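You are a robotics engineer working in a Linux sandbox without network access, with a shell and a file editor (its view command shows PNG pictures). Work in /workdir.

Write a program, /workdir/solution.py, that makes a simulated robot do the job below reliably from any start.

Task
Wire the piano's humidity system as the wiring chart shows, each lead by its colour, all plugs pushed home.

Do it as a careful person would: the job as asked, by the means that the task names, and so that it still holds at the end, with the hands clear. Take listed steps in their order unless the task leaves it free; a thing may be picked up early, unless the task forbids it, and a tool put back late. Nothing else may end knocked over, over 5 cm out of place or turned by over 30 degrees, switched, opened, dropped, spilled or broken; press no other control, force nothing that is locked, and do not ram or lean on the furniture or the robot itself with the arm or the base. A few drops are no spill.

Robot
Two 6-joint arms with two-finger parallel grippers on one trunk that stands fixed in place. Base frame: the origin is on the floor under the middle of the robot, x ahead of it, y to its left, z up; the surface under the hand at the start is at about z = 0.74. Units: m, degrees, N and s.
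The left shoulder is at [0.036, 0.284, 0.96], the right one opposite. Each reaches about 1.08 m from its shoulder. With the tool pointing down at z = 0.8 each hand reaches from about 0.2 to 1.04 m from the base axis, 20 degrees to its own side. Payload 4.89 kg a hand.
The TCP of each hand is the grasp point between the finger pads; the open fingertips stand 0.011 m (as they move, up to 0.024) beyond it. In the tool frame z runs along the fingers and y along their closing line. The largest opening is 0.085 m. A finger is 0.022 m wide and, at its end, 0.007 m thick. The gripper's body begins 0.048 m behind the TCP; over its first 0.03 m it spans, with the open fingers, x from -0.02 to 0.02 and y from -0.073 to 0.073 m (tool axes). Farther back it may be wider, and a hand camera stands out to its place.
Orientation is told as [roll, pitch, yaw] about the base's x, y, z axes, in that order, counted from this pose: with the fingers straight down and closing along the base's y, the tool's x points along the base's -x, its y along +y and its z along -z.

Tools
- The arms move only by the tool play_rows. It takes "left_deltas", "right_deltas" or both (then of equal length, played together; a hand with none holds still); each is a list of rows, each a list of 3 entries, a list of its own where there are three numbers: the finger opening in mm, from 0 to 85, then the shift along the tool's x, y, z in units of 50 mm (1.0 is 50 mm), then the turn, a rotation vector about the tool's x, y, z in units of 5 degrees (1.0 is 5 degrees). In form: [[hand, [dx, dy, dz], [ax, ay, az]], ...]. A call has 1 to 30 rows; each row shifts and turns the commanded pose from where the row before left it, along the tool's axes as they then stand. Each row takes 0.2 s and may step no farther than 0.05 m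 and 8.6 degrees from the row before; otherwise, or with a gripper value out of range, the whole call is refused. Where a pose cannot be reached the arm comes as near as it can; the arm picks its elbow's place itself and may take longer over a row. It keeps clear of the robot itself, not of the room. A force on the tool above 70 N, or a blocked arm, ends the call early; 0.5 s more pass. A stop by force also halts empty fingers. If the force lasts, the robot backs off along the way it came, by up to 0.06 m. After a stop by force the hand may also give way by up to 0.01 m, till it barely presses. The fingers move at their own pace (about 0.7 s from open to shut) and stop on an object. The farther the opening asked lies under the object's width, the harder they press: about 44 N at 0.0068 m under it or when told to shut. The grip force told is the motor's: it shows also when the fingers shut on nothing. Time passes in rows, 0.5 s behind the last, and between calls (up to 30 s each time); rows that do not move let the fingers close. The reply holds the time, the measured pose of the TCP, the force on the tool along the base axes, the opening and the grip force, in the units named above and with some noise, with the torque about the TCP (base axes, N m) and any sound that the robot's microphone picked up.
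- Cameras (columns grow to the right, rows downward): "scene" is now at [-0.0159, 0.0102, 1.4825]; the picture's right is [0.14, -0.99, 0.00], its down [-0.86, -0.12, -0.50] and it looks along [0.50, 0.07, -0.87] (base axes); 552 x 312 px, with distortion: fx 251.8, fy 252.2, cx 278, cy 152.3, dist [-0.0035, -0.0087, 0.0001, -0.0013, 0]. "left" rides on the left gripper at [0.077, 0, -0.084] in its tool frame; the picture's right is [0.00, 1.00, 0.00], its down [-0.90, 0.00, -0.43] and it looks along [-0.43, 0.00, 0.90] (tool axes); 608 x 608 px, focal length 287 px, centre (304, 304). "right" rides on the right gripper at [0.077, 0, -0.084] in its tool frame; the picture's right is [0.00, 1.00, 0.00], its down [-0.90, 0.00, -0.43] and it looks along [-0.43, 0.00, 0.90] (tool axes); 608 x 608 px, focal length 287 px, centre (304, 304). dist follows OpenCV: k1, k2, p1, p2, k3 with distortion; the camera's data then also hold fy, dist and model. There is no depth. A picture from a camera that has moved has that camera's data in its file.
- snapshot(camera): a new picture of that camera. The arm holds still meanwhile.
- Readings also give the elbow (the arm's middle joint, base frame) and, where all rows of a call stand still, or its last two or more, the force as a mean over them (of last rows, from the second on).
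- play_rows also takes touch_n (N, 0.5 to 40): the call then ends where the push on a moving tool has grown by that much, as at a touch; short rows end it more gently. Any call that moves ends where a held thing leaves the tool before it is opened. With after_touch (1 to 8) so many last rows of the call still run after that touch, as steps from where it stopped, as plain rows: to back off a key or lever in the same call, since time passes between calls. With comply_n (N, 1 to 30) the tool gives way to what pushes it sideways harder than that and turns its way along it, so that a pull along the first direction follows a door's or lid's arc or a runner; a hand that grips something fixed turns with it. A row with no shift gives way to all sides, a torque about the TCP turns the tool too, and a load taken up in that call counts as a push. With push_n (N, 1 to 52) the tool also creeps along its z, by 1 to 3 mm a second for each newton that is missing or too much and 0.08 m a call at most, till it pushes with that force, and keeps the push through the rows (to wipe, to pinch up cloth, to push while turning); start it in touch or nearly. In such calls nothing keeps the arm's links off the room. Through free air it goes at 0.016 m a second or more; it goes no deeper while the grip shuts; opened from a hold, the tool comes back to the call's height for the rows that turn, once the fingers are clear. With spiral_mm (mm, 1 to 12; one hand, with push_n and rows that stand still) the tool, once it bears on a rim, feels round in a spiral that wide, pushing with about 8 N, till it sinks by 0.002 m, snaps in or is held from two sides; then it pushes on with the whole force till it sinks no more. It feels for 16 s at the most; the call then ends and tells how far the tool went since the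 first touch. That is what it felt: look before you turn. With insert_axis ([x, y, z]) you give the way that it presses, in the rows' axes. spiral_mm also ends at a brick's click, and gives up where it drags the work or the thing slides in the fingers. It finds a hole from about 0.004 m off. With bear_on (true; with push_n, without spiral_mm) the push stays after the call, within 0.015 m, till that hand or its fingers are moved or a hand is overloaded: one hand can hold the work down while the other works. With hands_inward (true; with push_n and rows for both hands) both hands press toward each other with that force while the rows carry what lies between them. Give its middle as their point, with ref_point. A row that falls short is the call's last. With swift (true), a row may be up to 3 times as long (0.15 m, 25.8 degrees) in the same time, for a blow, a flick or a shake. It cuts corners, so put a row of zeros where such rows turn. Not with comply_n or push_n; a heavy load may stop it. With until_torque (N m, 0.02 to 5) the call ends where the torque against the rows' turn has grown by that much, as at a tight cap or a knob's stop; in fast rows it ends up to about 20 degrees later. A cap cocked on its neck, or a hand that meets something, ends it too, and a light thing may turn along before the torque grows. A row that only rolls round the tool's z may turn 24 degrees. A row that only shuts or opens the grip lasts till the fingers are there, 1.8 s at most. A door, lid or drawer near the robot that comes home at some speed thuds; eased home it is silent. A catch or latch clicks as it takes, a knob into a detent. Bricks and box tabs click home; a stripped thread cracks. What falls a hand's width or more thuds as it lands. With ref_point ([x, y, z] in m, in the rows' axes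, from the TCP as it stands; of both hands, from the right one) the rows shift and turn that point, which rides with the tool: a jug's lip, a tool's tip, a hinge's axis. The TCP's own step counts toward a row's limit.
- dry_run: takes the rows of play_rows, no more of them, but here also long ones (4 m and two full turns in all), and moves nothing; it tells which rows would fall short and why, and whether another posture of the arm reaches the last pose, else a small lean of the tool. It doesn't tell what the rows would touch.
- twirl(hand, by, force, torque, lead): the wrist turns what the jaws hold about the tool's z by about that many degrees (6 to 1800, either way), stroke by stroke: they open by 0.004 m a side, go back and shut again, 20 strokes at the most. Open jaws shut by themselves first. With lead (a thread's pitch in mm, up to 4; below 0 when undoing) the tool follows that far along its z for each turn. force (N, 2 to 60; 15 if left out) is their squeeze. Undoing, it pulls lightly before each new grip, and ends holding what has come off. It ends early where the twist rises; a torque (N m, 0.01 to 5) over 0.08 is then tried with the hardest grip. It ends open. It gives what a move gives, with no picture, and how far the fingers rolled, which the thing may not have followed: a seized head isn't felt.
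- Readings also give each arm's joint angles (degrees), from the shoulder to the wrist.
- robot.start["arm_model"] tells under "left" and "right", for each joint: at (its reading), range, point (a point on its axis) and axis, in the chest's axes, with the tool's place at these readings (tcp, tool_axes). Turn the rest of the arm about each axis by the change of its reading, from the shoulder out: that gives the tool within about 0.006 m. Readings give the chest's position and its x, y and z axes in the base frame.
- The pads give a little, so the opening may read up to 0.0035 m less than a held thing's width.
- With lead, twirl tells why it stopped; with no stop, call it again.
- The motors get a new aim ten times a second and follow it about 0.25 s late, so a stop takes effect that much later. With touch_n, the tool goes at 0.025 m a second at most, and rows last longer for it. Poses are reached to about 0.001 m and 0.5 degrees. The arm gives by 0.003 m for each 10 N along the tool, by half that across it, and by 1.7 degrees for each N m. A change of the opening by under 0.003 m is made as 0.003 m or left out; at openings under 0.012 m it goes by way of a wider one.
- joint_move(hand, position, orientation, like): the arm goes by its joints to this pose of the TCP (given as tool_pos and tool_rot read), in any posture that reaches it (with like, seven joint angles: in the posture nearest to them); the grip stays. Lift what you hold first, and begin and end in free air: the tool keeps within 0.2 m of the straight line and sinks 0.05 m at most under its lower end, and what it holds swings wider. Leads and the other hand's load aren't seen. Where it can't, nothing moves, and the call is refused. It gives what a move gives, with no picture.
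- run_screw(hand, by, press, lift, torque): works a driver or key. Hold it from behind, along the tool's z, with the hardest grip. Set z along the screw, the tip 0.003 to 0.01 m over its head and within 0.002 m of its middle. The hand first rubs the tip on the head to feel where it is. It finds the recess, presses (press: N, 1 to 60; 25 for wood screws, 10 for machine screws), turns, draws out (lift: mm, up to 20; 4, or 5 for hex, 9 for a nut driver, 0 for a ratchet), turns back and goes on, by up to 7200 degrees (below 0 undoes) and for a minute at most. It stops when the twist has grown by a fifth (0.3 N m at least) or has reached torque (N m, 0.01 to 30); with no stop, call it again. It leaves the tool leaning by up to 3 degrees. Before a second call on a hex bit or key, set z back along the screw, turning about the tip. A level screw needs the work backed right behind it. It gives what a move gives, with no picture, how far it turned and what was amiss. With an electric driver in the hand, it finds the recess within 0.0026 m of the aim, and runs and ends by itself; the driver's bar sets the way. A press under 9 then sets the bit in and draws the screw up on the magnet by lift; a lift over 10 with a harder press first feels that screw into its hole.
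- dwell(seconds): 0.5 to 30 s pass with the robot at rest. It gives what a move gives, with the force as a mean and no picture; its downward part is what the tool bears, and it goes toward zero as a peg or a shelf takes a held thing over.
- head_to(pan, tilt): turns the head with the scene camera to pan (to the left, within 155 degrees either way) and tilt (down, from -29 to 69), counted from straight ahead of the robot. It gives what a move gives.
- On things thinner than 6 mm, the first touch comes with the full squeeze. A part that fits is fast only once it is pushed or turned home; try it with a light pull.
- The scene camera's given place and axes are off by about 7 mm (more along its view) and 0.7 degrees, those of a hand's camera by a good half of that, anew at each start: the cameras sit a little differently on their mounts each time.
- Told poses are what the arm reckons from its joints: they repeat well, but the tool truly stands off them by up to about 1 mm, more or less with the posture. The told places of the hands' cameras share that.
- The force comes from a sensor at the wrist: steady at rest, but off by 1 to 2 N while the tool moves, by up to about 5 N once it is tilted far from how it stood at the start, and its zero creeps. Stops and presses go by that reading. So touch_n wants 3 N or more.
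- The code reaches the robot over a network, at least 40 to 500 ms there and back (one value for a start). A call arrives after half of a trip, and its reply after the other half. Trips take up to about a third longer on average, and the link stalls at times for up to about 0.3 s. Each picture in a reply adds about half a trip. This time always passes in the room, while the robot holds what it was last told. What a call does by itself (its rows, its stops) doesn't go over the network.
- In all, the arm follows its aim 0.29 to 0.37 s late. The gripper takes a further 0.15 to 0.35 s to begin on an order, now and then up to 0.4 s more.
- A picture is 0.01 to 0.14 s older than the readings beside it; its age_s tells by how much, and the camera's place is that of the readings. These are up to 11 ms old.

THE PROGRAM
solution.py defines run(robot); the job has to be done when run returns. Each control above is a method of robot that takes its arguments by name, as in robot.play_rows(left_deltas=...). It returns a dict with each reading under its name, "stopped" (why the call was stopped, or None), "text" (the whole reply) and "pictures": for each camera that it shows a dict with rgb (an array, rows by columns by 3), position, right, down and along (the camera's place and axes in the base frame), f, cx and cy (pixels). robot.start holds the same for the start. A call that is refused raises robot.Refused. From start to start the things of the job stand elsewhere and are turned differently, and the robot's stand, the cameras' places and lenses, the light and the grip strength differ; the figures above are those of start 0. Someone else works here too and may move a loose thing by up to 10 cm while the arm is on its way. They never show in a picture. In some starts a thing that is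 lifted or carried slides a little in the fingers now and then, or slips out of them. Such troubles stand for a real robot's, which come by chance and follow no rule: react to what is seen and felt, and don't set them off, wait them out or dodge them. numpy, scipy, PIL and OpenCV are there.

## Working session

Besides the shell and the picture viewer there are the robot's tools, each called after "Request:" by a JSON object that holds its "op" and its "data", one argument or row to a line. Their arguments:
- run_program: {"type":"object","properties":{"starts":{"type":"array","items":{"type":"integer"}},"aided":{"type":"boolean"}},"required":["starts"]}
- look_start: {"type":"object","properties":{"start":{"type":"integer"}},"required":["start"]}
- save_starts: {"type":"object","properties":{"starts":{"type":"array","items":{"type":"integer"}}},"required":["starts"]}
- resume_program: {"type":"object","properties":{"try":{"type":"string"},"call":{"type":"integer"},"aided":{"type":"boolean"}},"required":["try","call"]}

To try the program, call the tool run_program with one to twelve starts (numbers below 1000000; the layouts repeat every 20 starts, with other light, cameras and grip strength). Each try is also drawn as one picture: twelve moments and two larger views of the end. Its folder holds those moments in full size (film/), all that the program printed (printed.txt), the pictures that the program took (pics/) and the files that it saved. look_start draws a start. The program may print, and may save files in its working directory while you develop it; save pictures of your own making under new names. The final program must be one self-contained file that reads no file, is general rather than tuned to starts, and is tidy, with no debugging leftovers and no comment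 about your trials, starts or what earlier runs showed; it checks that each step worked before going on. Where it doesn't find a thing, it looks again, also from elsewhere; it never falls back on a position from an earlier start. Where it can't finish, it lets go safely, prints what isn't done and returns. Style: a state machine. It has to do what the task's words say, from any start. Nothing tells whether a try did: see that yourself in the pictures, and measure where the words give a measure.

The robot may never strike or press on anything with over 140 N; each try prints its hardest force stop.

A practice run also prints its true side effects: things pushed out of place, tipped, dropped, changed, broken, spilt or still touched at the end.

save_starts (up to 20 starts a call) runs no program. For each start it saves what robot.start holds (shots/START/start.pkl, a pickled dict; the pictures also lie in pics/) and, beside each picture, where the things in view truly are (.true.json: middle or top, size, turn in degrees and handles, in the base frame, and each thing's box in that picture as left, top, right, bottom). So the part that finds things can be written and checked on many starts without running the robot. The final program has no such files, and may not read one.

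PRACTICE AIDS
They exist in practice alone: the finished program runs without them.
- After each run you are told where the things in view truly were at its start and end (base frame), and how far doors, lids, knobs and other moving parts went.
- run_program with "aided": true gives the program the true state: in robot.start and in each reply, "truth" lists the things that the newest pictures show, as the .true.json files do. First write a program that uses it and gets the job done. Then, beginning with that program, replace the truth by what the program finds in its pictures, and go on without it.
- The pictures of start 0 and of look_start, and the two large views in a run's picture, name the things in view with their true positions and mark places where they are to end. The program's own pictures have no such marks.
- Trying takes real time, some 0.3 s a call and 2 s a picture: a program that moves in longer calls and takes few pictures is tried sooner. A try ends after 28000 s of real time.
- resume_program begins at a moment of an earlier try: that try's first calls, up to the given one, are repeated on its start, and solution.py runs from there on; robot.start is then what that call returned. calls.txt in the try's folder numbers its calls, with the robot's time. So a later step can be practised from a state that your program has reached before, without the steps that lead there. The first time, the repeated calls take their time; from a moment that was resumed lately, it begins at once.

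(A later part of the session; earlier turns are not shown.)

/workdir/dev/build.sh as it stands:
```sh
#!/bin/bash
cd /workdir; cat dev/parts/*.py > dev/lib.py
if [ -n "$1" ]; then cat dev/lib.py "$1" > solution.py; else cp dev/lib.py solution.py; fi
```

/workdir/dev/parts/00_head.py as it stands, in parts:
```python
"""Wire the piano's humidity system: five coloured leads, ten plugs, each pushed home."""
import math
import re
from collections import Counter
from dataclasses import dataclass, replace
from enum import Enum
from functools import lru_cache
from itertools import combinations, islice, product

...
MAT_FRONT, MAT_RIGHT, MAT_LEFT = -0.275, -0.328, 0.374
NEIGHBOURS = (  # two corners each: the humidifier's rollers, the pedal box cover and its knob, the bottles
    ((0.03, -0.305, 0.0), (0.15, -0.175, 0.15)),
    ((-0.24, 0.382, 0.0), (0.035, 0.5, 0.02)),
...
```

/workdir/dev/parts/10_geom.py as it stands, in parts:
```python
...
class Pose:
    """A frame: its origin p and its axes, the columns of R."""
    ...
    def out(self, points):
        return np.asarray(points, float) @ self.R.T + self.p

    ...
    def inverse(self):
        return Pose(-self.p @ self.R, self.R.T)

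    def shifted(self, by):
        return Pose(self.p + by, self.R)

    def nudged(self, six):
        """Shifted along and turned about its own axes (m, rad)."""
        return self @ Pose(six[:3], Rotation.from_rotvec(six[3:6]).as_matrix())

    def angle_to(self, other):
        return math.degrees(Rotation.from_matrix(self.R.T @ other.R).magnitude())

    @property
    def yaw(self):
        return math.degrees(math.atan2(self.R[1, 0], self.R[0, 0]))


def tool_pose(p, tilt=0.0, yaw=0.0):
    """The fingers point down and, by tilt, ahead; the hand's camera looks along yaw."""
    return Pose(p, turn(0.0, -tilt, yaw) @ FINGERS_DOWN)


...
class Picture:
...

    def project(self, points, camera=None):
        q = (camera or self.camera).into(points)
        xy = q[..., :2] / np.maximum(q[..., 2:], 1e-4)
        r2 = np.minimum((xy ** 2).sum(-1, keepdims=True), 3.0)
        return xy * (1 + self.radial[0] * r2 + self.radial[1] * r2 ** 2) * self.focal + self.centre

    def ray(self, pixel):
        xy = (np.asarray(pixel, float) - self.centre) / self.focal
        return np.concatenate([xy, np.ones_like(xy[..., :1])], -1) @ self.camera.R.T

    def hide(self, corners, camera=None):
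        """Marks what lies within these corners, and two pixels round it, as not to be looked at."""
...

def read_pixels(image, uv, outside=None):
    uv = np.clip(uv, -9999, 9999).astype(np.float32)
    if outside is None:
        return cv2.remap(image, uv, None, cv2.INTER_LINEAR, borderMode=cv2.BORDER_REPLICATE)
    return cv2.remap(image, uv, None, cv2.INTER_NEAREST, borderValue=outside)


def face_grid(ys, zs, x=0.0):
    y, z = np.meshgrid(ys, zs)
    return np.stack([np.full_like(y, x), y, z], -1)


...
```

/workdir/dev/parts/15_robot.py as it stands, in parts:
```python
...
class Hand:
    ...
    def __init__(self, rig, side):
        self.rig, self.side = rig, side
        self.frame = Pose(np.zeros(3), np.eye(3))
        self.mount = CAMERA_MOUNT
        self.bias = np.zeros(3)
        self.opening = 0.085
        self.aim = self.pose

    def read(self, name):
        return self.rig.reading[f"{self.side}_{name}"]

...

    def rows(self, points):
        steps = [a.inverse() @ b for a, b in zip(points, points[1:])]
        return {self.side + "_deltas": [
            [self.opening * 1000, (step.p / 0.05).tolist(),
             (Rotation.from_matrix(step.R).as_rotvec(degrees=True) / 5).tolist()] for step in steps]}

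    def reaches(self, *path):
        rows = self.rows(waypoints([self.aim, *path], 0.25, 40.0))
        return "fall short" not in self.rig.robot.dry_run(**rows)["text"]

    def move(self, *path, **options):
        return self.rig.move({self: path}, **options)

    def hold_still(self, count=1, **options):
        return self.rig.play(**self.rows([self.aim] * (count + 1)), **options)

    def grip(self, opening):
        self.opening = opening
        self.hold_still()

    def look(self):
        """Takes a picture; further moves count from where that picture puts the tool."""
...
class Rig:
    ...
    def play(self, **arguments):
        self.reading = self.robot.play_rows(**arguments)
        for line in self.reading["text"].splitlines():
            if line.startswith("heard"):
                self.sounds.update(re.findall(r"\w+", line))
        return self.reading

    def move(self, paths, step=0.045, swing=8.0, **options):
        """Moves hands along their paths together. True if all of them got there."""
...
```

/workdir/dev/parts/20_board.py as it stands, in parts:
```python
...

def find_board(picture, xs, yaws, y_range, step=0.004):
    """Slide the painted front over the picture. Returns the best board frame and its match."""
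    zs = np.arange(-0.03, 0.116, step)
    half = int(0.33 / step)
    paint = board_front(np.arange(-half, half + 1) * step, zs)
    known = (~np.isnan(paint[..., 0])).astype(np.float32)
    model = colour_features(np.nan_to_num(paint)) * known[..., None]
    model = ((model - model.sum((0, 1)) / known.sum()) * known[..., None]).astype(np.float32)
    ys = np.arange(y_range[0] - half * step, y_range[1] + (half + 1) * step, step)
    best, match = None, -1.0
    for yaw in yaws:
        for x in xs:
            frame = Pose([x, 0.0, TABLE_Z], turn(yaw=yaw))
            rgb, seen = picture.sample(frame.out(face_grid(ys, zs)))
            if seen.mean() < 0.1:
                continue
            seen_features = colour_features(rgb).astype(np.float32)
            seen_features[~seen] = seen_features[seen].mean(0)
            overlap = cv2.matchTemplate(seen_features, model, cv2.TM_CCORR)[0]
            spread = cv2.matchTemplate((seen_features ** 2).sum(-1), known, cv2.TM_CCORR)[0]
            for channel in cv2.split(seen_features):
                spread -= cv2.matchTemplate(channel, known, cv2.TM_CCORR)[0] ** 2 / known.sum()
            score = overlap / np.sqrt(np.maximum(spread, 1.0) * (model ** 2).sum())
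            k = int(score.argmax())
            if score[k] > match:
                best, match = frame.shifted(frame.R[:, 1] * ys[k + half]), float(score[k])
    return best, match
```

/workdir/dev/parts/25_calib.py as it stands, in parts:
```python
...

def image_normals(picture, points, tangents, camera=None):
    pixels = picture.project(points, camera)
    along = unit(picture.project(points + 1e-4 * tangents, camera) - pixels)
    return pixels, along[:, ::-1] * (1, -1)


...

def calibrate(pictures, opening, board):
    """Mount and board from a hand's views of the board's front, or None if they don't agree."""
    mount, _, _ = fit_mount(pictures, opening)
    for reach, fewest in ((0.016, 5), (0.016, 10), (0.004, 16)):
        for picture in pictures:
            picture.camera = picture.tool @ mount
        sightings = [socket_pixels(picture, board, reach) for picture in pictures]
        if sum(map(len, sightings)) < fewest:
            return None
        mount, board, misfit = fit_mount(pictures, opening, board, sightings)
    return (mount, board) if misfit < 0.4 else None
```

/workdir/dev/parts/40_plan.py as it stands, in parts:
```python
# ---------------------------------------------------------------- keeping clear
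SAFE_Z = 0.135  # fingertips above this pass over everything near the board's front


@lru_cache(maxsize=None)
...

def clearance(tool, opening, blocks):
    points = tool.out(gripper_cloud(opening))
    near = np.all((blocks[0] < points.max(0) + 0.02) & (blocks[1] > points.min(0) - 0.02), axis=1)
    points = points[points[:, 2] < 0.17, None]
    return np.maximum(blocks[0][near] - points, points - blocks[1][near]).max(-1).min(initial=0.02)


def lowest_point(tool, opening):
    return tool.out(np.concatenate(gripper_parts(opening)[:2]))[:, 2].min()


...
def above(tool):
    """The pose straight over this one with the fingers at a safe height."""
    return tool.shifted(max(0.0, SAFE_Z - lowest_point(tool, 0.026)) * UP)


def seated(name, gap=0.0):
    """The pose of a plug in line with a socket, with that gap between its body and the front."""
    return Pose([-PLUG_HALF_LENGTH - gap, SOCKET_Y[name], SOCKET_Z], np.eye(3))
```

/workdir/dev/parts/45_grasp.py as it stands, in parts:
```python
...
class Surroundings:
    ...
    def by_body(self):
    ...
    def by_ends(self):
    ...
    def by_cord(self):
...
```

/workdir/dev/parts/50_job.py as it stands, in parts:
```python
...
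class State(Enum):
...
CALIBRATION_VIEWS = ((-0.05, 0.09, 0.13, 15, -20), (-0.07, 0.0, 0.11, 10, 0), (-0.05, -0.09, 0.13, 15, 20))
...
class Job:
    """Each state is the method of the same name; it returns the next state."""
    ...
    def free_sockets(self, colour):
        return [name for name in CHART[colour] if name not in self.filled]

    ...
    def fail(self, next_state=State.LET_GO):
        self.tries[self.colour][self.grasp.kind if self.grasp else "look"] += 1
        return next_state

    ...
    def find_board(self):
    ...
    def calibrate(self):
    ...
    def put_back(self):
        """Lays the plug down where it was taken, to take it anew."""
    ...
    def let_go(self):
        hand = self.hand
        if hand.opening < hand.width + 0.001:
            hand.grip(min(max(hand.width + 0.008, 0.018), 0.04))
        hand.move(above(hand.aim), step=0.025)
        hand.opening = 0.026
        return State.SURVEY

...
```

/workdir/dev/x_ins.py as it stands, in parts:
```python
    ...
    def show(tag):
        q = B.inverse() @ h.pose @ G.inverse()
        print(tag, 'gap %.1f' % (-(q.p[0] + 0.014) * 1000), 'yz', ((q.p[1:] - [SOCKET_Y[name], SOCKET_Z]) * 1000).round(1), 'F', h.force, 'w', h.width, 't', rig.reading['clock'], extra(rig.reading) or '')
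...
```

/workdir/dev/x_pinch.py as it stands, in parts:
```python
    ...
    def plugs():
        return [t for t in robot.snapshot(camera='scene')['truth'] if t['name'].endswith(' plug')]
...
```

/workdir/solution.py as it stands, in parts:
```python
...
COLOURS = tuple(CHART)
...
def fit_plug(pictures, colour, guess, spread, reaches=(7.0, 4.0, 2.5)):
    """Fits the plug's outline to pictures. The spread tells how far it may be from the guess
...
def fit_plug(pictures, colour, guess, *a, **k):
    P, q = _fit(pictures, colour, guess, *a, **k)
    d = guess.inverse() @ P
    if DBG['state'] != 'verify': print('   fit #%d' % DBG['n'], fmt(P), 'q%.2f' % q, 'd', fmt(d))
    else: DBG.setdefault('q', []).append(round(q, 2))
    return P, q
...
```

```bash
cd /workdir && cat dev/parts/45_grasp.py; cat dev/x_dbg.py
```

```text
# ---------------------------------------------------------------- choosing a grasp
@dataclass
class Grasp:
    """By the "body" a plug can be pushed home. By its "ends" or its "cord" it can only be moved."""
    kind: str
    tool: Pose
    opening: float
    floor: float    # the fingers stay this high over the table
    cost: float = 0.0

    def __post_init__(self):
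        self.tool = self.tool.shifted(max(0.0, self.floor - lowest_point(self.tool, self.opening)) * UP)


def grid(xs, ys, z=0.0):
    return np.array(list(product(xs, ys, [z])))


def footprint(colour, margin):
    """A lying plug's body, sleeve and pin as strips along its axis."""
    half = PLUG_HALF_LENGTH
    return [(back - margin, front + margin, width / 2 + margin) for back, front, width in (
        (-half, half, PLUG_WIDTH[colour]), (SLEEVE_END, 0.0, 0.008),
        (0.0, half + PIN_LENGTH[colour], 0.013 if colour == "white" else 0.004))]


class Surroundings:
    """What lies round a loose plug, and the grasps that this leaves."""

    def __init__(self, view, colour, plug, filled):
        self.view, self.colour, self.plug, self.blocks = view, colour, plug, obstacles(filled)
        body, sleeve, pin = footprint(colour, 0.002)
        self.foreign = np.max([layer for other, layer in view.like.items() if other != colour], axis=0)
        self.foreign *= ~view.zone(plug, pin) | view.zone(plug, body)
        self.cords = np.maximum(self.foreign, view.like[colour])
        self.cords *= ~view.zone(plug, body, sleeve, pin, (-0.04, 0.0, 0.006))
        self.hanging = np.zeros_like(self.cords)
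        for name in filled:
            near = np.linalg.norm(view.points - seated(name).p, axis=-1) < 0.125
            layer = self.cords if COLOUR_OF[name] == colour else self.foreign
            self.hanging = np.maximum(self.hanging, near * np.minimum(layer, view.like[COLOUR_OF[name]]))
        self.plugs = np.zeros_like(view.seen)
        for other in COLOURS:
            for score, pose in find_plugs(view, other):
                if score > 0.6 and np.linalg.norm(pose.p - plug.p) > (0.03 if other == colour else 0.008):
                    self.plugs |= view.zone(pose, *footprint(other, 0.002))
        self.covered = self.foreign[view.zone(plug, (-0.018, 0.012, 0.005))].sum() > 15

    def under_fingers(self, layer, tool, inner, opening):
        """The share of a layer in the two strips that the fingertips sweep as they close."""
        ys = np.linspace(inner, opening / 2 + 0.008, 8)
        strips = grid(np.linspace(-0.012, 0.012, 13), [*ys, *-ys], fingertip_z(opening))
        return float(self.view.at(layer, tool.out(strips)).mean())

    def snag(self, tool, inner, opening):
        """The cost of having a cord that hangs from a seated plug between or under the fingers."""
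        return min(8.0, 100 * self.under_fingers(self.hanging, tool, inner, opening))

    def by_body(self):
        slack = (0.022 - PLUG_WIDTH[self.colour]) / 2 - 0.0015
        for tilt, roll, back, (opening, aside) in product((9, 18, 27), (0, 7, -7), (0.003, 0.007),
                                                          ((0.026, 0), (0.022, 0), (0.022, slack), (0.022, -slack))):
            tool = self.plug @ Pose([-back, aside, 0], turn(roll=roll)) @ tips_at([0, 0, -0.0033], tilt, 0)
            cords = self.under_fingers(self.cords, tool, 0.007, opening) > 0.02
            grasp = Grasp("body", tool, opening, 0.004 if cords else 0.0015)
            rise = grasp.tool.p[2] - tool.p[2]
            if rise < 0.003 and self.under_fingers(self.plugs, tool, 0.008, opening) < 0.005:
                grasp.cost = (0.05 * (tilt - 9) + 0.08 * abs(roll) + 100 * (0.023 - opening + back) + 200 * rise
                              + 0.3 * bool(aside) + 3.3 * cords + self.snag(tool, 0.0, opening))
                yield grasp

    def by_ends(self):
        for across, skew, tilt, shift in product((90, -90), (0, 12, -12, 24, -24), (12, 22, 32, 0, -12),
                                                 (0, 0.005, -0.005)):
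            tool = self.plug @ tips_at([0, 0, 0], tilt, across + skew, 0.026).nudged([shift, 0, -0.003, 0, 0, 0])
            if self.under_fingers(self.plugs, tool, 0.012, 0.04) < 0.005:
                cost = (4 + (self.colour == "white") + 0.05 * abs(skew) + 0.04 * abs(tilt - 12) + 220 * abs(shift)
                        + 0.002 * abs(tool_yaw(tool)) + 5 * self.under_fingers(self.foreign, tool, 0.012, 0.04)
                        + self.snag(tool, 0.0, 0.04))
                yield Grasp("ends", tool, 0.04, 0.002, cost)

    def by_cord(self):
        trace = trace_cord(self.view, self.colour, level(self.plug).nudged([SLEEVE_END, 0, 0, 0, 0, 0]), 0.17)
        for spot, about, skew, tilt in product(trace[1:6] + trace[6::2], (0, 180), (0, 25, -25), (5, 20)):
            tool = tips_at(spot.p, tilt, spot.yaw + about + skew, 0.005)
            tool = tool.shifted(-lowest_point(tool, 0.005) * UP)
            way = np.linalg.norm(spot.p - self.plug.p)
            if way > 0.033 and self.under_fingers(self.plugs, tool, 0.002, 0.018) < 0.005:
                cost = (2.3 + 12 * way + 30 * max(0.0, way - 0.06) + 0.015 * (abs(skew) + tilt)
                        + 15 * self.under_fingers(self.foreign, tool, 0.002, 0.018) + self.snag(tool, 0.007, 0.018))
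                yield Grasp("cord", tool, 0.018, 0.0, cost)

    def grasps(self, kinds, dislike):
        """The grasps of these kinds that keep clear of all that stands, best first."""
        makers = {"body": self.by_body, "ends": self.by_ends, "cord": self.by_cord}
        options = [grasp for kind in kinds for grasp in makers[kind]() if abs(tool_yaw(grasp.tool)) < 165]
        options.sort(key=lambda grasp: grasp.cost + dislike(grasp.kind) + 5 * (self.covered and grasp.kind != "cord"))
        return (grasp for grasp in options if clearance(grasp.tool, grasp.opening, self.blocks) > 0.002)

    def free_spots(self, plug, grasp, anchor, nearest_x):
        """Where to lay the plug so that it can be taken by its body, best first."""
        plug, options = level(plug), []
        room = grid(np.linspace(-0.026, 0.03, 15), np.linspace(-0.024, 0.024, 17))
        busy = (self.cords + 3 * self.plugs + 0.1 * ~self.view.seen).astype(np.float32)
        yaw = plug.yaw + np.clip(np.clip(plug.yaw, -95, 95) - plug.yaw, -45, 45)
        for x, y, _ in grid(np.arange(-0.085, nearest_x, -0.01), plug.p[1] + np.arange(-0.12, 0.121, 0.01)):
            spot = Pose([x, y, PLUG_RADIUS], turn(yaw=yaw))
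            way = spot.p - plug.p
            backward = -way @ plug.R[:, 0]
            if not MAT_RIGHT + 0.035 < y < MAT_LEFT - 0.04 or not 0.03 < np.linalg.norm(way) < 0.16:
                continue
            if anchor is not None and np.linalg.norm(spot.p - anchor) > max(0.33, np.linalg.norm(plug.p - anchor)):
                continue
            pushed = grasp.kind == "cord" and backward < 0.035
            options.append((10 * self.view.at(busy, spot.out(room)).mean() + 6 * np.linalg.norm(way)
                            + 4 * abs(backward) + 3 * pushed, spot))
        return [spot for _, spot in sorted(options, key=lambda option: option[0])]


# ======== development hooks
import pickle, time, sys, traceback
DBG = {'n': 0, 'state': ''}
def extra(r):
    keys = ('clock', 'left_', 'right_', 'chest', 'head')
    return [l for l in r['text'].split('\n') if not l.startswith(keys) and 'joints allow' not in l]
def fmt(P):
    return '(%.1f %.1f %.1f y%.0f p%.1f)' % (*(P.p * 1000), P.yaw, -math.degrees(math.asin(P.R[2, 0])))
_look = Hand.look
def look(self):
    p = _look(self); J = DBG['job']; DBG['n'] += 1
    name = '%03d_%s_%s' % (DBG['n'], DBG['state'], J.colour)
    pk = lambda P: P and (P.p, P.R)
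    pickle.dump(dict(rgb=p.rgb.astype(np.uint8), tool=pk(p.tool), cam=pk(p.camera), hidden=p.hidden, board=pk(self.frame), colour=J.colour, socket=J.socket,
                     plug=pk(J.plug), held=pk(J.held), filled=set(J.filled), side=self.side, truth=DBG.get('truth')), open(name + '.pkl', 'wb'))
    return p
Hand.look = look
_fit = fit_plug
def fit_plug(pictures, colour, guess, *a, **k):
    P, q = _fit(pictures, colour, guess, *a, **k)
    d = guess.inverse() @ P
    if DBG['state'] != 'verify': print('   fit #%d' % DBG['n'], fmt(P), 'q%.2f' % q, 'd', fmt(d))
    else: DBG.setdefault('q', []).append(round(q, 2))
    return P, q
_pis = plug_in_socket
def plug_in_socket(pictures, name):
    DBG['q'] = []; P = _pis(pictures, name); print('   check', name, P and fmt(seated(name).inverse() @ P), DBG['q']); return P
_sock = find_socket
def find_socket(picture, board, name, *a):
    r = _sock(picture, board, name, *a)
    if DBG['state'] == 'insert': print('   socket', None if r is None else ((r - (0, SOCKET_Y[name], SOCKET_Z)) * 1000).round(1))
    return r
_play = Rig.play
def play(self, **k):
    r = _play(self, **k); e = extra(r); DBG['calls'] += 0
    J = DBG['job']
    e = [l.replace("the force on the tool changed by as much as was asked; the commanded pose now lies on the row's line, as far along as the tool got", 'TOUCH') for l in e]
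    if e and e != ['heard: snap']: print('   !', r['clock'], e, J.hand and (J.hand.force.round(1), J.hand.width))
    if 'push_n' in k and J.held: print('   plug at', fmt(J.hand.pose @ J.held), 'socket y', SOCKET_Y[J.socket] * 1000)
    return r
Rig.play = play
class Spy:
    def __init__(s, robot): s.r = robot; s.start = robot.start; s.Refused = robot.Refused
    def __getattr__(s, name):
        def call(**k):
            DBG['calls'] += 1
            r = getattr(s.r, name)(**k)
            if name == 'snapshot': DBG['truth'] = r.get('truth')
            return r
        return call
def wrap_state(name):
    f = getattr(Job, name)
    def g(self):
        DBG['state'] = name; DBG['job'] = self
        t0 = time.process_time()
        nxt = f(self); h = self.hand
        info = ''
        if name == 'survey' and self.plug: info = '%s -> %s %s' % (self.colour, self.socket, fmt(self.plug))
        if name in ('inspect', 'reach') and self.grasp: info = '%s %s op%.0f cost %.2f cov %s low %.1f' % (h.side, self.grasp.kind, self.grasp.opening * 1000, self.grasp.cost, self.around.covered, lowest_point(self.grasp.tool, self.grasp.opening) * 1000)
        if name == 'reach': info += ' w%.1f off %s F %s' % (h.width * 1000, ((h.pose.p - self.grasp.tool.p) * 1000).round(1), h.force.round(1))
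        if name == 'push': info += ' gap %.1f' % (self.gap() * 1000)
        if name in ('shift', 'carry', 'push'): info += ' w%.1f F %s at %s' % (h.width * 1000, h.force.round(1), (h.pose.p * 1000).round())
        print('[%.0fs c%d #%d] %s => %s %s (cpu %.1f)' % (self.rig.reading['clock'], DBG['calls'], DBG['n'], name, nxt and nxt.name, info, time.process_time() - t0))
        return nxt
    setattr(Job, name, g)
for _s in State: wrap_state(_s.name.lower())
_fail = Job.fail
def fail(self, *a):
    print('   FAIL in', DBG['state'], 'line', sys._getframe(1).f_lineno, self.colour, self.grasp and self.grasp.kind); DBG['fails'].append('%s:%s:%s' % (DBG['state'], self.colour, self.grasp and self.grasp.kind))
    return _fail(self, *a)
Job.fail = fail
def run(robot):
    import io, contextlib
    DBG['calls'] = 0; DBG['fails'] = []
    with open('log.txt', 'w', buffering=1) as f, contextlib.redirect_stdout(f):
        J = Job(Spy(robot)); DBG['job'] = J
        try: J.run()
        except Exception: traceback.print_exc(file=f); DBG['fails'].append('CRASH')
    print('filled', len(J.filled), 'rounds', J.rounds, 'sounds', dict(J.rig.sounds), 'fails', dict(Counter(DBG['fails'])))
```

```bash
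cd /workdir && cat dev/parts/50_job.py
```

```text
# ---------------------------------------------------------------- the state machine
class State(Enum):
    (FIND_BOARD, CALIBRATE, SURVEY, INSPECT, REACH, SHIFT, CARRY, INSERT, PUSH, PUT_BACK, LET_GO, VERIFY, RETAKE,
     FINISH) = range(14)


ORIGIN = Pose(np.zeros(3), np.eye(3))
MOST_ROUNDS = 70
GAP_ALLOWED = (0.0005, 0.001, 0.002)  # before a seated plug's body; pushed again, the measure gets more doubt
SURVEY_PLACES = ((-0.16, 0.025, 0.43), (-0.15, 0.2, 0.3), (-0.15, -0.16, 0.3), (-0.22, 0.02, 0.27))
CHECKING_PLACES = (0.27, 0.17, 0.07, -0.04, -0.14, -0.24)
CALIBRATION_VIEWS = ((-0.05, 0.09, 0.13, 15, -20), (-0.07, 0.0, 0.11, 10, 0), (-0.05, -0.09, 0.13, 15, 20))


def pair_up(plugs, sockets):
    """The lead's left plug goes to its left socket, so that the cord doesn't cross itself."""
    sockets = sorted(sockets, key=SOCKET_Y.get)
    if len(plugs) < len(sockets):
        return [(plugs[0], sockets[int(plugs[0].yaw > 0)])]
    return zip(sorted(plugs, key=lambda plug: plug.p[1]), sockets)


class Job:
    """Each state is the method of the same name; it returns the next state."""

    def __init__(self, robot):
        self.robot, self.rig = robot, Rig(robot)
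        self.hand = None                # the hand at work; the other one waits at home
        self.board = None               # in the base frame, roughly
        self.filled = set()             # sockets with their plug pushed home
        self.unchecked = []             # sockets that want a look
        self.retaken = Counter()        # how often the plug in a socket was pushed again
        self.rounds = 0
        self.tries = {colour: Counter() for colour in COLOURS}  # by kind of grasp, since the lead's last plug
        self.misses = []                # places where a close look found no plug to take
        self.dice = np.random.default_rng(0)
        self.colour = self.socket = self.plug = None
        self.close_up = self.around = self.grasp = self.held = None

    def run(self):
        state = State.FIND_BOARD
        while state is not None:
            try:
                state = getattr(self, state.name.lower())()
            except self.robot.Refused as refusal:
                print(f"A move was refused: {refusal}")
                state = None if state is State.FINISH else State.FINISH

    # ---- helpers
    def use(self, side, goal):
        """Brings that hand to a pose high over the table, and the other one home."""
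        hand = self.rig.hands[side]
        if self.hand not in (None, hand):
            self.hand.move(above(self.hand.aim), self.hand.home)
        self.hand = hand
        return hand.move(above(hand.aim), goal)

    def sides_for(self, point):
        """Both sides, the nearer one first."""
        return sorted(SIDES, key=lambda side: -OUTWARD[side] * self.board.out(point)[1])

    def free_sockets(self, colour):
        return [name for name in CHART[colour] if name not in self.filled]

    def anchor(self):
        """Where the cord leaves the lead's other plug, if that one is home."""
        return next((seated(name).out([SLEEVE_END, 0, 0]) for name in CHART[self.colour] if name in self.filled), None)

    def gap(self):
        """Between the held plug's body and the board's front."""
        return -(self.hand.pose @ self.held).p[0] - PLUG_HALF_LENGTH

    def trouble(self, colour):
        return sum(self.tries[colour].values())

    def dislike(self, kind):
        """Grows with each try of a kind of grasp, and varies, so that the next try is a different one."""
        return self.tries[self.colour][kind] * self.dice.uniform(1.2, 2.4)

    def fail(self, next_state=State.LET_GO):
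        self.tries[self.colour][self.grasp.kind if self.grasp else "look"] += 1
        return next_state

    def loose_plugs(self, view, colour):
        """What looks like a loose plug of this colour, less what has proved to be none."""
        found = [plug for score, plug in find_plugs(view, colour)
                 if score - 0.15 * sum(np.linalg.norm(plug.p - place) < 0.02 for place in self.misses) > 0.6]
        return found[:len(self.free_sockets(colour))]

    def search(self, colours):
        """Loose plugs by colour, from the first place that shows any; failing that, where their cords end."""
        views = []
        for place in SURVEY_PLACES if colours else ():
            self.use(self.sides_for(place)[0] if views else self.hand.side, camera_over(*place))
            views.append(TopView(self.hand.look(), self.filled))
            found = {colour: plugs for colour in colours if (plugs := self.loose_plugs(views[-1], colour))}
            if found:
                return found
        return {colour: ends for colour in colours if (ends := cord_ends(views[0], colour))}

    # ---- states
    def find_board(self):
        self.rig.move({hand: [hand.home] for hand in self.rig.hands.values()})
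        for pan in (None, 0, 20, -20):
            if pan is not None:
                self.robot.head_to(pan=pan, tilt=55)
            picture = Picture(self.robot.snapshot(camera="scene")["pictures"]["scene"])
            for yaws in ([0.0], np.arange(-20, 21, 4)):
                self.board, match = find_board(picture, np.arange(0.45, 0.75, 0.01), yaws, (-0.4, 0.4), 0.005)
                if match > 0.7:
                    return State.CALIBRATE
        print("The humidity system's board was not found.")
        return State.FINISH

    def calibrate(self):
        for side, hand in self.rig.hands.items():
            for back in (0.0, 0.02, -0.015):
                self.use(side, self.board @ tool_pose([-0.1 - back, 0, 0.2], 20))
                pictures = [hand.look()]
                x, y, _ = self.board.p @ self.board.R
                board, _ = find_board(pictures[0], self.board.p[0] + np.arange(-0.05, 0.05, 0.003), [self.board.yaw],
                                      (y - 0.05, y + 0.05), 0.003)
                for x, y, z, tilt, yaw in CALIBRATION_VIEWS:
                    hand.move(board @ tool_pose([x - back, y, z], tilt, yaw))
                    pictures.append(hand.look())
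                result = calibrate(pictures, hand.width, board)
                if result:
                    break
            else:
                print(f"The {side} hand's camera could not make out the sockets.")
                return State.FINISH
            hand.mount, self.board = result
            hand.work_in(self.board)
            hand.opening = 0.026
        return State.SURVEY

    def survey(self):
        """Looks over the table and picks the next plug."""
        self.rounds += 1
        if self.rounds > MOST_ROUNDS:
            return State.FINISH
        wanted = [colour for colour in COLOURS if self.free_sockets(colour)]
        if self.rig.sounds.pop("pop", 0) or not wanted:
            self.unchecked = [name for name in SOCKET_Y if name in self.filled or name in self.unchecked]
        if self.unchecked:
            return State.VERIFY
        begun = [colour for colour in wanted if len(self.free_sockets(colour)) == 1 and self.trouble(colour) < 6]
        found = self.search(begun) or self.search(wanted)
        if not found:
            self.unchecked = [name for colour in wanted for name in CHART[colour]]
            self.rounds += 10
            return State.VERIFY
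        self.colour = max(found, key=lambda colour: max(plug.p[0] for plug in found[colour])
                          + 0.15 * (colour == self.colour) - 0.05 * self.trouble(colour))
        self.plug, self.socket = min(pair_up(found[self.colour], self.free_sockets(self.colour)),
                                     key=lambda pair: abs(pair[0].p[1] - SOCKET_Y[pair[1]]))
        return State.INSPECT

    def inspect(self):
        """Takes a close look at the plug and chooses a grasp. One that is too hidden is drawn out by its cord."""
        self.grasp, seen_at = None, self.plug.p
        for side in self.sides_for(seen_at):
            if not self.use(side, camera_over(min(seen_at[0] - 0.01, -0.06), seen_at[1], 0.26)):
                continue
            self.close_up = self.hand.look()
            view = TopView(self.close_up, self.filled)
            fits = [fit_plug([self.close_up], self.colour, plug, (0.004, 0.004, 0.0005, 1, 8))
                    for _, plug in find_plugs(view, self.colour) if np.linalg.norm(plug.p - seen_at) < 0.035]
            self.plug, fit = max(fits, key=lambda result: result[1], default=(self.plug, 0.0))
            if fit < 0.55 and not self.tries[self.colour]["look"]:
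                break
            self.around = Surroundings(view, self.colour, self.plug, self.filled)
            options = self.around.grasps(("cord",) if fit < 0.55 else ("body", "ends", "cord"), self.dislike)
            self.grasp = next(filter(self.in_reach, islice(options, 40)), None)
            if self.grasp:
                return State.REACH
        self.misses.append(seen_at)
        return self.fail(State.SURVEY)

    def in_reach(self, grasp):
        path = [above(grasp.tool), grasp.tool]
        if grasp.kind == "body":
            at_socket = seated(self.socket) @ self.plug.inverse() @ grasp.tool
            path += [above(grasp.tool), above(at_socket), at_socket]
        return self.hand.reaches(*path)

    def reach(self):
        """Looks once more from just above the plug, goes down and grips."""
        hand, grasp = self.hand, self.grasp
        hand.opening = grasp.opening
        if not hand.move(above(grasp.tool), grasp.tool.shifted(0.022 * UP)):
            return self.fail()
        picture = hand.look()
        if grasp.kind != "cord":
            plug, fit = fit_plug([self.close_up, picture], self.colour, self.plug, (0.003, 0.003, 0.004, 8, 5))
            sink = 0.0015 if grasp.kind == "body" else 0.0
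            grasp = replace(grasp, tool=(plug @ self.plug.inverse() @ grasp.tool).shifted(-sink * UP))
            if fit < 0.5 or clearance(grasp.tool, grasp.opening, self.around.blocks) < 0.0005:
                return self.fail()
            self.plug, self.grasp = plug, grasp
        hand.move(grasp.tool.shifted(0.012 * UP), grasp.tool, step=0.004, swing=2.0, touch_n=6)
        if np.linalg.norm(hand.pose.p - grasp.tool.p) > 0.003:
            return self.fail()
        order, width, play = {"body": (0.0, PLUG_WIDTH[self.colour], 0.0012), "cord": (0.0, 0.004, 0.0025),
                              "ends": (0.023, 2 * PLUG_HALF_LENGTH + 0.001, 0.0025)}[grasp.kind]
        hand.grip(order)
        if abs(hand.width - width) > play:
            return self.fail()
        return State.CARRY if grasp.kind == "body" else State.SHIFT

    def shift(self):
        """Moves a plug that can't be taken by its body to a place where it can."""
        hand, start, by_cord = self.hand, self.hand.aim, self.grasp.kind == "cord"
        lift = (0.014 if by_cord else 0.022) * UP
        nearest_x = max(MAT_FRONT + 0.04, 0.33 - self.board.p[0])
        for spot in self.around.free_spots(self.plug, self.grasp, self.anchor(), nearest_x)[:80:4]:
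            goal = spot.shifted((self.plug.p[2] - PLUG_RADIUS + 0.002) * UP) @ level(self.plug).inverse() @ start
            path = [start.shifted(lift), goal.shifted(lift), goal]
            if all(clearance(pose, self.grasp.opening, self.around.blocks) > 0.0005
                   for pose in waypoints(path, 0.01, 5)) and hand.reaches(*path):
                if not hand.move(*path, step=0.005, touch_n=7):
                    break
                self.tries[self.colour]["body"] *= 0.3
                self.tries[self.colour][self.grasp.kind] += 0.5
                self.misses.clear()
                return State.LET_GO
        return self.fail()

    def carry(self):
        """Brings the plug before its socket and looks how it sits in the fingers."""
        hand, tool = self.hand, self.hand.aim
        axis = unit(self.plug.R[:, 0] @ tool.R * (1, 0, 1))
        self.held = Pose(tool.into(self.plug.p) * (1, 0, 1), np.stack([axis, [0, 1, 0], np.cross(axis, [0, 1, 0])], 1))
        stage = seated(self.socket, 0.08) @ self.held.inverse()
        guard = {"step": 0.025} if self.anchor() is None else {"step": 0.02, "touch_n": 7}
        back = -0.01 * self.plug.R[:, 0]
        if not hand.move(tool.shifted(0.075 * UP + back), stage.shifted(0.04 * UP), stage, **guard):
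            return self.fail(State.PUT_BACK)
        picture = hand.look()
        plug, fit = fit_plug([picture], self.colour, picture.tool @ self.held, (0.002, 0.0007, 0.002, 3, 1))
        if fit > 0.3:
            slid = self.held.inverse() @ picture.tool.inverse() @ plug
            if np.linalg.norm(slid.p) > 0.0035 or slid.angle_to(ORIGIN) > 8:
                return self.fail(State.PUT_BACK)
            self.held = self.held @ slid
        return State.INSERT

    def insert(self):
        """Brings the pin to the mouth of its socket."""
        hand = self.hand
        if not hand.move(seated(self.socket, 0.028) @ self.held.inverse(), step=0.015):
            return self.fail(State.PUT_BACK)
        hole = find_socket(hand.look(), ORIGIN, self.socket)
        error = np.zeros(3) if hole is None else hole - (0, SOCKET_Y[self.socket], SOCKET_Z)
        mouth = seated(self.socket, PIN_LENGTH[self.colour] + 0.002).shifted(error)
        return State.PUSH if hand.move(mouth @ self.held.inverse(), step=0.006) else self.fail(State.PUT_BACK)

    def push(self):
        """Pushes straight on until the plug snaps home."""
        hand, pin = self.hand, PIN_LENGTH[self.colour]
        sounds = self.rig.sounds
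        sounds["snap"] = 0
        for way in (self.gap() + 0.004, 0.002, 0.002, 0.002):
            free = hand.move(hand.aim.shifted([way, 0, 0]), step=0.0015, touch_n=25)
            if sounds["snap"] or not free or hand.force[0] < -28:
                break
        gap = self.gap()
        hand.move(hand.pose)
        if sounds["snap"]:
            self.filled.add(self.socket)
            for colour, tries in self.tries.items():
                tries.update({kind: -count * (1 if colour == self.colour else 0.5) for kind, count in tries.items()})
            self.misses.clear()
            return State.LET_GO
        if gap > pin - 0.003:
            hand.move(hand.aim.shifted([-0.016, 0, 0]), step=0.005)
            return self.fail(State.PUT_BACK)
        self.unchecked.insert(0, self.socket)
        return self.fail()

    def put_back(self):
        """Lays the plug down where it was taken, to take it anew."""
        hand = self.hand
        if hand.width > 0.005:
            start = hand.aim.shifted([min(0.0, -0.09 - hand.aim.p[0]), 0, 0])
            goal = self.grasp.tool.shifted(0.004 * UP)
            hand.move(start, start.shifted([0, 0, goal.p[2] + 0.07 - start.p[2]]), goal.shifted(0.07 * UP), goal,
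                      step=0.02, touch_n=10)
        return State.LET_GO

    def let_go(self):
        hand = self.hand
        if hand.opening < hand.width + 0.001:
            hand.grip(min(max(hand.width + 0.008, 0.018), 0.04))
        hand.move(above(hand.aim), step=0.025)
        hand.opening = 0.026
        return State.SURVEY

    def verify(self):
        """Looks at sockets from above, each from two places, and measures how far the plugs stand out."""
        pictures, whole_board = {}, len(self.unchecked) == len(SOCKET_Y)
        while self.unchecked:
            name = self.unchecked.pop(0)
            places = sorted(CHECKING_PLACES, key=lambda y: abs(y - SOCKET_Y[name]))[:2]
            for y in sorted(set(places) - set(pictures), reverse=True):
                self.use(self.sides_for([0, y, 0])[0], camera_over(-0.03, y, 0.26))
                pictures[y] = self.hand.look()
            plug = plug_in_socket([pictures[y] for y in places], name)
            self.filled.discard(name)
            if plug and plug.p[0] < seated(name, GAP_ALLOWED[min(self.retaken[name], 2)]).p[0]:
                self.retaken[name] += 1
                self.colour, self.socket, self.plug = COLOUR_OF[name], name, plug
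                return State.RETAKE
            if plug:
                self.filled.add(name)
        return State.FINISH if whole_board and len(self.filled) == len(SOCKET_Y) else State.SURVEY

    def retake(self):
        """Takes hold of a plug that sticks in its socket but is not home."""
        plug = Pose([self.plug.p[0], SOCKET_Y[self.socket], self.plug.p[2]], np.eye(3))
        self.grasp = Grasp("body", plug @ tips_at([-0.004, 0, -0.005], 14, 0), 0.024, 0.0)
        self.use(self.sides_for(plug.p)[0], above(self.grasp.tool))
        hand = self.hand
        hand.grip(self.grasp.opening)
        if hand.move(self.grasp.tool.shifted(0.02 * UP)) and hand.move(self.grasp.tool, step=0.004, touch_n=6):
            hand.grip(0.0)
            if abs(hand.width - PLUG_WIDTH[self.colour]) < 0.0015:
                self.held = hand.aim.inverse() @ plug
                hand.move(hand.aim.shifted((SOCKET_Z - plug.p[2]) * UP))
                return State.PUSH
        self.unchecked.insert(0, self.socket)
        return self.fail()

    def finish(self):
        if self.hand:
            self.let_go()
            self.hand.move(self.hand.home)
        for colour in COLOURS:
            for name in self.free_sockets(colour):
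                print(f"Not done: the {colour} lead is not plugged into {name}.")
        return None


def run(robot):
    Job(robot).run()
```

```bash
cd /workdir/dev && cat ed.py && cp -r parts parts_017 && python3 - <<'EOF'
import re
def sub(fn, a, b, n=1):
    p='parts/'+fn; s=open(p).read()
    assert s.count(a)==n, (fn, a, s.count(a))
    open(p,'w').write(s.replace(a,b))

# ---- head
sub('00_head.py', '''"""Wire the piano's humidity system: five coloured leads, ten plugs, each pushed home."""
''', '''"""Wire the piano's humidity system: five coloured leads, ten plugs, each pushed home.

The head camera finds the board of boxes; each hand then measures the board and its own camera
against the sockets. Plug after plug is found by its colour, taken by its body (after being moved
into the open if need be) and pushed in until it snaps. At the end every socket is looked at, and a
plug that stands out is pushed again. The state machine is the class Job.
"""
''')
sub('00_head.py', 'from enum import Enum\n', 'from enum import Enum, auto\n')
sub('00_head.py', '''NEIGHBOURS = (  # two corners each: the humidifier's rollers, the pedal box cover and its knob, the bottles
''', '''NEIGHBOURS = (  # room left free, two corners each: the humidifier's rollers, the cover and its knob, the bottles
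''')

# ---- geometry
sub('10_geom.py', '''def tool_pose(p, tilt=0.0, yaw=0.0):''', '''ORIGIN = Pose(np.zeros(3), np.eye(3))


def tool_pose(p, tilt=0.0, yaw=0.0):''')
sub('10_geom.py', '''    def ray(self, pixel):
        xy = (np.asarray(pixel, float) - self.centre) / self.focal
        return np.concatenate([xy, np.ones_like(xy[..., :1])], -1) @ self.camera.R.T

''', '')
sub('10_geom.py', '''    def project(self, points, camera=None):
''', '''    def project(self, points, camera=None):
        """The pixels at which points show."""
''')
sub('10_geom.py', '''def read_pixels(image, uv, outside=None):
''', '''def read_pixels(image, uv, outside=None):
    """An image's values at a grid of pixels: interpolated, or the nearest with that value beyond its border."""
''')
sub('10_geom.py', '''def face_grid(ys, zs, x=0.0):
    y, z = np.meshgrid(ys, zs)
    return np.stack([np.full_like(y, x), y, z], -1)
''', '''def face_grid(ys, zs):
    """A grid of points on the board's front."""
    y, z = np.meshgrid(ys, zs)
    return np.stack([np.zeros_like(y), y, z], -1)
''')

# ---- robot
sub('15_robot.py', '        self.frame = Pose(np.zeros(3), np.eye(3))\n', '        self.frame = ORIGIN\n')
sub('15_robot.py', '''    @property
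    def home(self):
''', '''    @property
    def holds_plug(self):
        return self.opening == 0.0 and self.width > 0.01

    @property
    def home(self):
''')
sub('15_robot.py', '''    def hold_still(self, count=1, **options):
        return self.rig.play(**self.rows([self.aim] * (count + 1)), **options)

    def grip(self, opening):
        self.opening = opening
        self.hold_still()
''', '''    def grip(self, opening):
        self.opening = opening
        self.rig.play(**self.rows([self.aim, self.aim]))
''')
sub('15_robot.py', '''    def rows(self, points):
''', '''    def rows(self, points):
        """This hand's argument for play_rows or dry_run, to go from each of these poses to the next."""
''')

# ---- board
sub('20_board.py', '''def find_board(picture, xs, yaws, y_range, step=0.004):
    """Slide the painted front over the picture.''', '''def match_board(picture, xs, yaws, y_range, step):
    """Slides the painted front over the picture.''')
sub('25_calib.py', 'def calibrate(pictures, opening, board):', 'def fit_mount_and_board(pictures, opening, board):')
sub('25_calib.py', '''def image_normals(picture, points, tangents, camera=None):
''', '''def image_normals(picture, points, tangents, camera):
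    """The pixels of points on edges, and the directions across those edges in the picture."""
''')

# ---- plan
sub('40_plan.py', '''def clearance(tool, opening, blocks):
''', '''def clearance(tool, opening, blocks):
    """The hand's distance from the nearest block, up to 0.02 m."""
''')
sub('40_plan.py', '''def lowest_point(tool, opening):
''', '''def lowest_point(tool, opening):
    """The height of the finger pads' lowest corner."""
''')
sub('40_plan.py', '''SAFE_Z = 0.135  # fingertips above this pass over everything near the board's front
''', '''SAFE_Z = 0.135  # fingertips above this pass over everything near the board's front
TRAVEL_OPENING = 0.026
''')
sub('40_plan.py', 'SAFE_Z - lowest_point(tool, 0.026)', 'SAFE_Z - lowest_point(tool, TRAVEL_OPENING)')

# ---- grasp
sub('45_grasp.py', '''    def by_body(self):
''', '''    def by_body(self):
        """The fingers close on the body's sides and leave its front free."""
''')
sub('45_grasp.py', '''    def by_ends(self):
''', '''    def by_ends(self):
        """The fingers close on the body's two ends, over the pin and the sleeve."""
''')
sub('45_grasp.py', '''    def by_cord(self):
''', '''    def by_cord(self):
        """The fingertips pinch the cord behind the plug."""
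''')
sub('45_grasp.py', '''    """What lies round a loose plug, and the grasps that this leaves."""
''', '''    """What lies round a loose plug, and the grasps that this leaves.

    Its layers show other leads (foreign), all cords, the cords that hang from seated plugs, and other plugs."""
''')

# ---- job
sub('50_job.py', '''class State(Enum):
    (FIND_BOARD, CALIBRATE, SURVEY, INSPECT, REACH, SHIFT, CARRY, INSERT, PUSH, PUT_BACK, LET_GO, VERIFY, RETAKE,
     FINISH) = range(14)


ORIGIN = Pose(np.zeros(3), np.eye(3))
MOST_ROUNDS = 70
GAP_ALLOWED = (0.0005, 0.001, 0.002)  # before a seated plug's body; pushed again, the measure gets more doubt
''', '''class State(Enum):
    FIND_BOARD = auto()
    CALIBRATE = auto()
    SURVEY = auto()
    INSPECT = auto()
    REACH = auto()
    SHIFT = auto()
    CARRY = auto()
    INSERT = auto()
    PUSH = auto()
    PUT_BACK = auto()
    LET_GO = auto()
    VERIFY = auto()
    RETAKE = auto()
    FINISH = auto()


MOST_ROUNDS = 70
GAP_ALLOWED = (0.0005, 0.001, 0.002)  # measured between plug and box: at first, after one more push, after two
''')
sub('50_job.py', '''CALIBRATION_VIEWS = ((-0.05, 0.09, 0.13, 15, -20), (-0.07, 0.0, 0.11, 10, 0), (-0.05, -0.09, 0.13, 15, 20))
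''', '''CALIBRATION_VIEWS = (  # place, tilt, yaw
    ((-0.05, 0.09, 0.13), 15, -20),
    ((-0.07, 0.0, 0.11), 10, 0),
    ((-0.05, -0.09, 0.13), 15, 20),
)
''')
sub('50_job.py', '''        self.colour = self.socket = self.plug = None
        self.close_up = self.around = self.grasp = self.held = None
''', '''        self.colour = self.socket = None
        self.plug = self.held = None    # the plug's pose where it lay, and in the tool frame
        self.close_up = self.around = self.grasp = None
''')
sub('50_job.py', '''                state = None if state is State.FINISH else State.FINISH
''', '''                state = None if state is State.FINISH else State.FINISH
        for colour in COLOURS:
            for name in self.free_sockets(colour):
                print(f"Not done: the {colour} lead is not plugged into {name}.")
''')
sub('50_job.py', '''        if self.hand:
            self.let_go()
            self.hand.move(self.hand.home)
        for colour in COLOURS:
            for name in self.free_sockets(colour):
                print(f"Not done: the {colour} lead is not plugged into {name}.")
        return None
''', '''        """Leaves both hands empty and clear of the work."""
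        if self.hand:
            self.put_back()
            self.let_go()
            self.hand.move(self.hand.home)
        return None
''')
sub('50_job.py', '''    def fail(self, next_state=State.LET_GO):
        self.tries[self.colour][self.grasp.kind if self.grasp else "look"] += 1
        return next_state
''', '''    def fail(self, next_state=State.LET_GO):
        """Counts a try that came to nothing."""
        self.tries[self.colour][self.grasp.kind if self.grasp else "look"] += 1
        return next_state

    def note_seated(self):
        """With one more plug home the cords lie differently, so earlier trouble counts less."""
        self.filled.add(self.socket)
        self.misses.clear()
        self.tries[self.colour].clear()
        for tries in self.tries.values():
            for kind in tries:
                tries[kind] /= 2

    def in_reach(self, grasp):
        """Whether the hand can make this grasp and, holding the body, get to the socket."""
        path = [above(grasp.tool), grasp.tool]
        if grasp.kind == "body":
            at_socket = seated(self.socket) @ self.plug.inverse() @ grasp.tool
            path += [above(grasp.tool), above(at_socket), at_socket]
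        return self.hand.reaches(*path)
''')
sub('50_job.py', '''    def in_reach(self, grasp):
        path = [above(grasp.tool), grasp.tool]
        if grasp.kind == "body":
            at_socket = seated(self.socket) @ self.plug.inverse() @ grasp.tool
            path += [above(grasp.tool), above(at_socket), at_socket]
        return self.hand.reaches(*path)

''', '')
sub('50_job.py', '''            self.filled.add(self.socket)
            for colour, tries in self.tries.items():
                tries.update({kind: -count * (1 if colour == self.colour else 0.5) for kind, count in tries.items()})
            self.misses.clear()
            return State.LET_GO
''', '''            self.note_seated()
            return State.LET_GO
''')
sub('50_job.py', '''        if gap > pin - 0.003:
''', '''        if gap > pin - 0.003:  # the pin has not entered
''')
sub('50_job.py', '''    def find_board(self):
''', '''    def find_board(self):
        """Takes the hands out of the way and finds the board with the head camera, turning the head if need be."""
''')
sub('50_job.py', 'self.board, match = find_board(picture,', 'self.board, match = match_board(picture,')
sub('50_job.py', '''    def calibrate(self):
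''', '''    def calibrate(self):
        """Each hand looks at the sockets from several places, to learn where the board and its own camera are."""
''')
sub('50_job.py', '''                x, y, _ = self.board.p @ self.board.R
                board, _ = find_board(pictures[0], self.board.p[0] + np.arange(-0.05, 0.05, 0.003), [self.board.yaw],
                                      (y - 0.05, y + 0.05), 0.003)
                for x, y, z, tilt, yaw in CALIBRATION_VIEWS:
                    hand.move(board @ tool_pose([x - back, y, z], tilt, yaw))
                    pictures.append(hand.look())
                result = calibrate(pictures, hand.width, board)
''', '''                middle = self.board.p @ self.board.R[:, 1]
                board, _ = match_board(pictures[0], self.board.p[0] + np.arange(-0.05, 0.05, 0.003), [self.board.yaw],
                                       (middle - 0.05, middle + 0.05), 0.003)
                for place, tilt, yaw in CALIBRATION_VIEWS:
                    hand.move(board @ tool_pose(place, tilt, yaw).shifted([-back, 0, 0]))
                    pictures.append(hand.look())
                result = fit_mount_and_board(pictures, hand.width, board)
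''')
sub('50_job.py', '            hand.opening = 0.026\n        return State.SURVEY\n\n    def survey', '            hand.opening = TRAVEL_OPENING\n        return State.SURVEY\n\n    def survey')
sub('50_job.py', '        hand.opening = 0.026\n', '        hand.opening = TRAVEL_OPENING\n')
sub('50_job.py', '''        """Looks over the table and picks the next plug."""
''', '''        """Picks the next plug, of a lead that is begun if there is one. A plug heard popping out calls for a check."""
''')
sub('50_job.py', '''                self.tries[self.colour]["body"] *= 0.3
''', '''                self.tries[self.colour]["body"] *= 0.3  # worth trying again at the new place
''')
sub('50_job.py', '''        picture = hand.look()
        plug, fit = fit_plug([picture], self.colour, picture.tool @ self.held,''', '''        if not hand.holds_plug:
            return self.fail()
        picture = hand.look()
        plug, fit = fit_plug([picture], self.colour, picture.tool @ self.held,''')
sub('50_job.py', '''        return State.PUSH if hand.move(mouth @ self.held.inverse(), step=0.006) else self.fail(State.PUT_BACK)
''', '''        if hand.move(mouth @ self.held.inverse(), step=0.006) and hand.holds_plug:
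            return State.PUSH
        return self.fail(State.PUT_BACK)
''')
sub('50_job.py', '        if hand.width > 0.005:\n            start = hand.aim', '        if hand.holds_plug:\n            start = hand.aim')
sub('50_job.py', '''    def let_go(self):
''', '''    def let_go(self):
        """Opens the fingers a little and lifts them straight out."""
''')
EOF
cd /workdir && dev/build.sh && awk 'length>120{print FILENAME": "FNR": "length}' solution.py; python3 -m pyflakes solution.py 2>&1 | head; python3 - <<'EOF'
import ast,re
s=open('/workdir/solution.py').read(); t=ast.parse(s)
names=set()
for n in ast.walk(t):
    if isinstance(n,(ast.FunctionDef,ast.ClassDef)): names.add(n.name)
    if isinstance(n,ast.Name) and isinstance(n.ctx,ast.Store): names.add(n.id)
    if isinstance(n,ast.Attribute) and isinstance(n.ctx,ast.Store): names.add(n.attr)
    if isinstance(n,ast.alias): names.add(n.asname or n.name)
print([n for n in names if len(re.findall(r'\b'+n+r'\b',s))<2])
EOF
wc -l solution.py
```

```text
P='/workdir/dev/parts/'
import glob
def sub(f,a,b):
    f=glob.glob(P+f+'*')[0]; s=open(f).read(); assert s.count(a)==1,(f,a,s.count(a)); open(f,'w').write(s.replace(a,b))
def between(f,a,b,new):
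    f=glob.glob(P+f+'*')[0]; s=open(f).read(); i=s.index(a); j=s.index(b,i) if b else len(s); open(f,'w').write(s[:i]+new+s[j:])
python3.13: No module named pyflakes
['retake', 'calibrate', 'inspect', 'verify', '__matmul__', 'carry', '__post_init__', 'finish', 'find_board', 'survey']
1275 solution.py
```

```bash
cd /workdir && sed -i 's/return self.opening == 0.0 and self.width > 0.01/return self.opening == 0.0 and self.width > 0.005/' dev/parts/15_robot.py && dev/build.sh && python3 -c "import solution; print(solution.State.FINISH)" && rm -rf __pycache__ && grep -n "print(\|open(" solution.py && diff <(cat dev/parts_017/*.py) solution.py | grep -c '^[<>]'; ls
```

```text
State.FINISH
792:def footprint(colour, margin):
807:        body, sleeve, pin = footprint(colour, 0.002)
821:                    self.plugs |= view.zone(pose, *footprint(other, 0.002))
959:                print(f"A move was refused: {refusal}")
963:                print(f"Not done: the {colour} lead is not plugged into {name}.")
1047:        print("The humidity system's board was not found.")
1066:                print(f"The {side} hand's camera could not make out the sockets.")
162
dev
pics
runs
shots
solution.py
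start0
v
```

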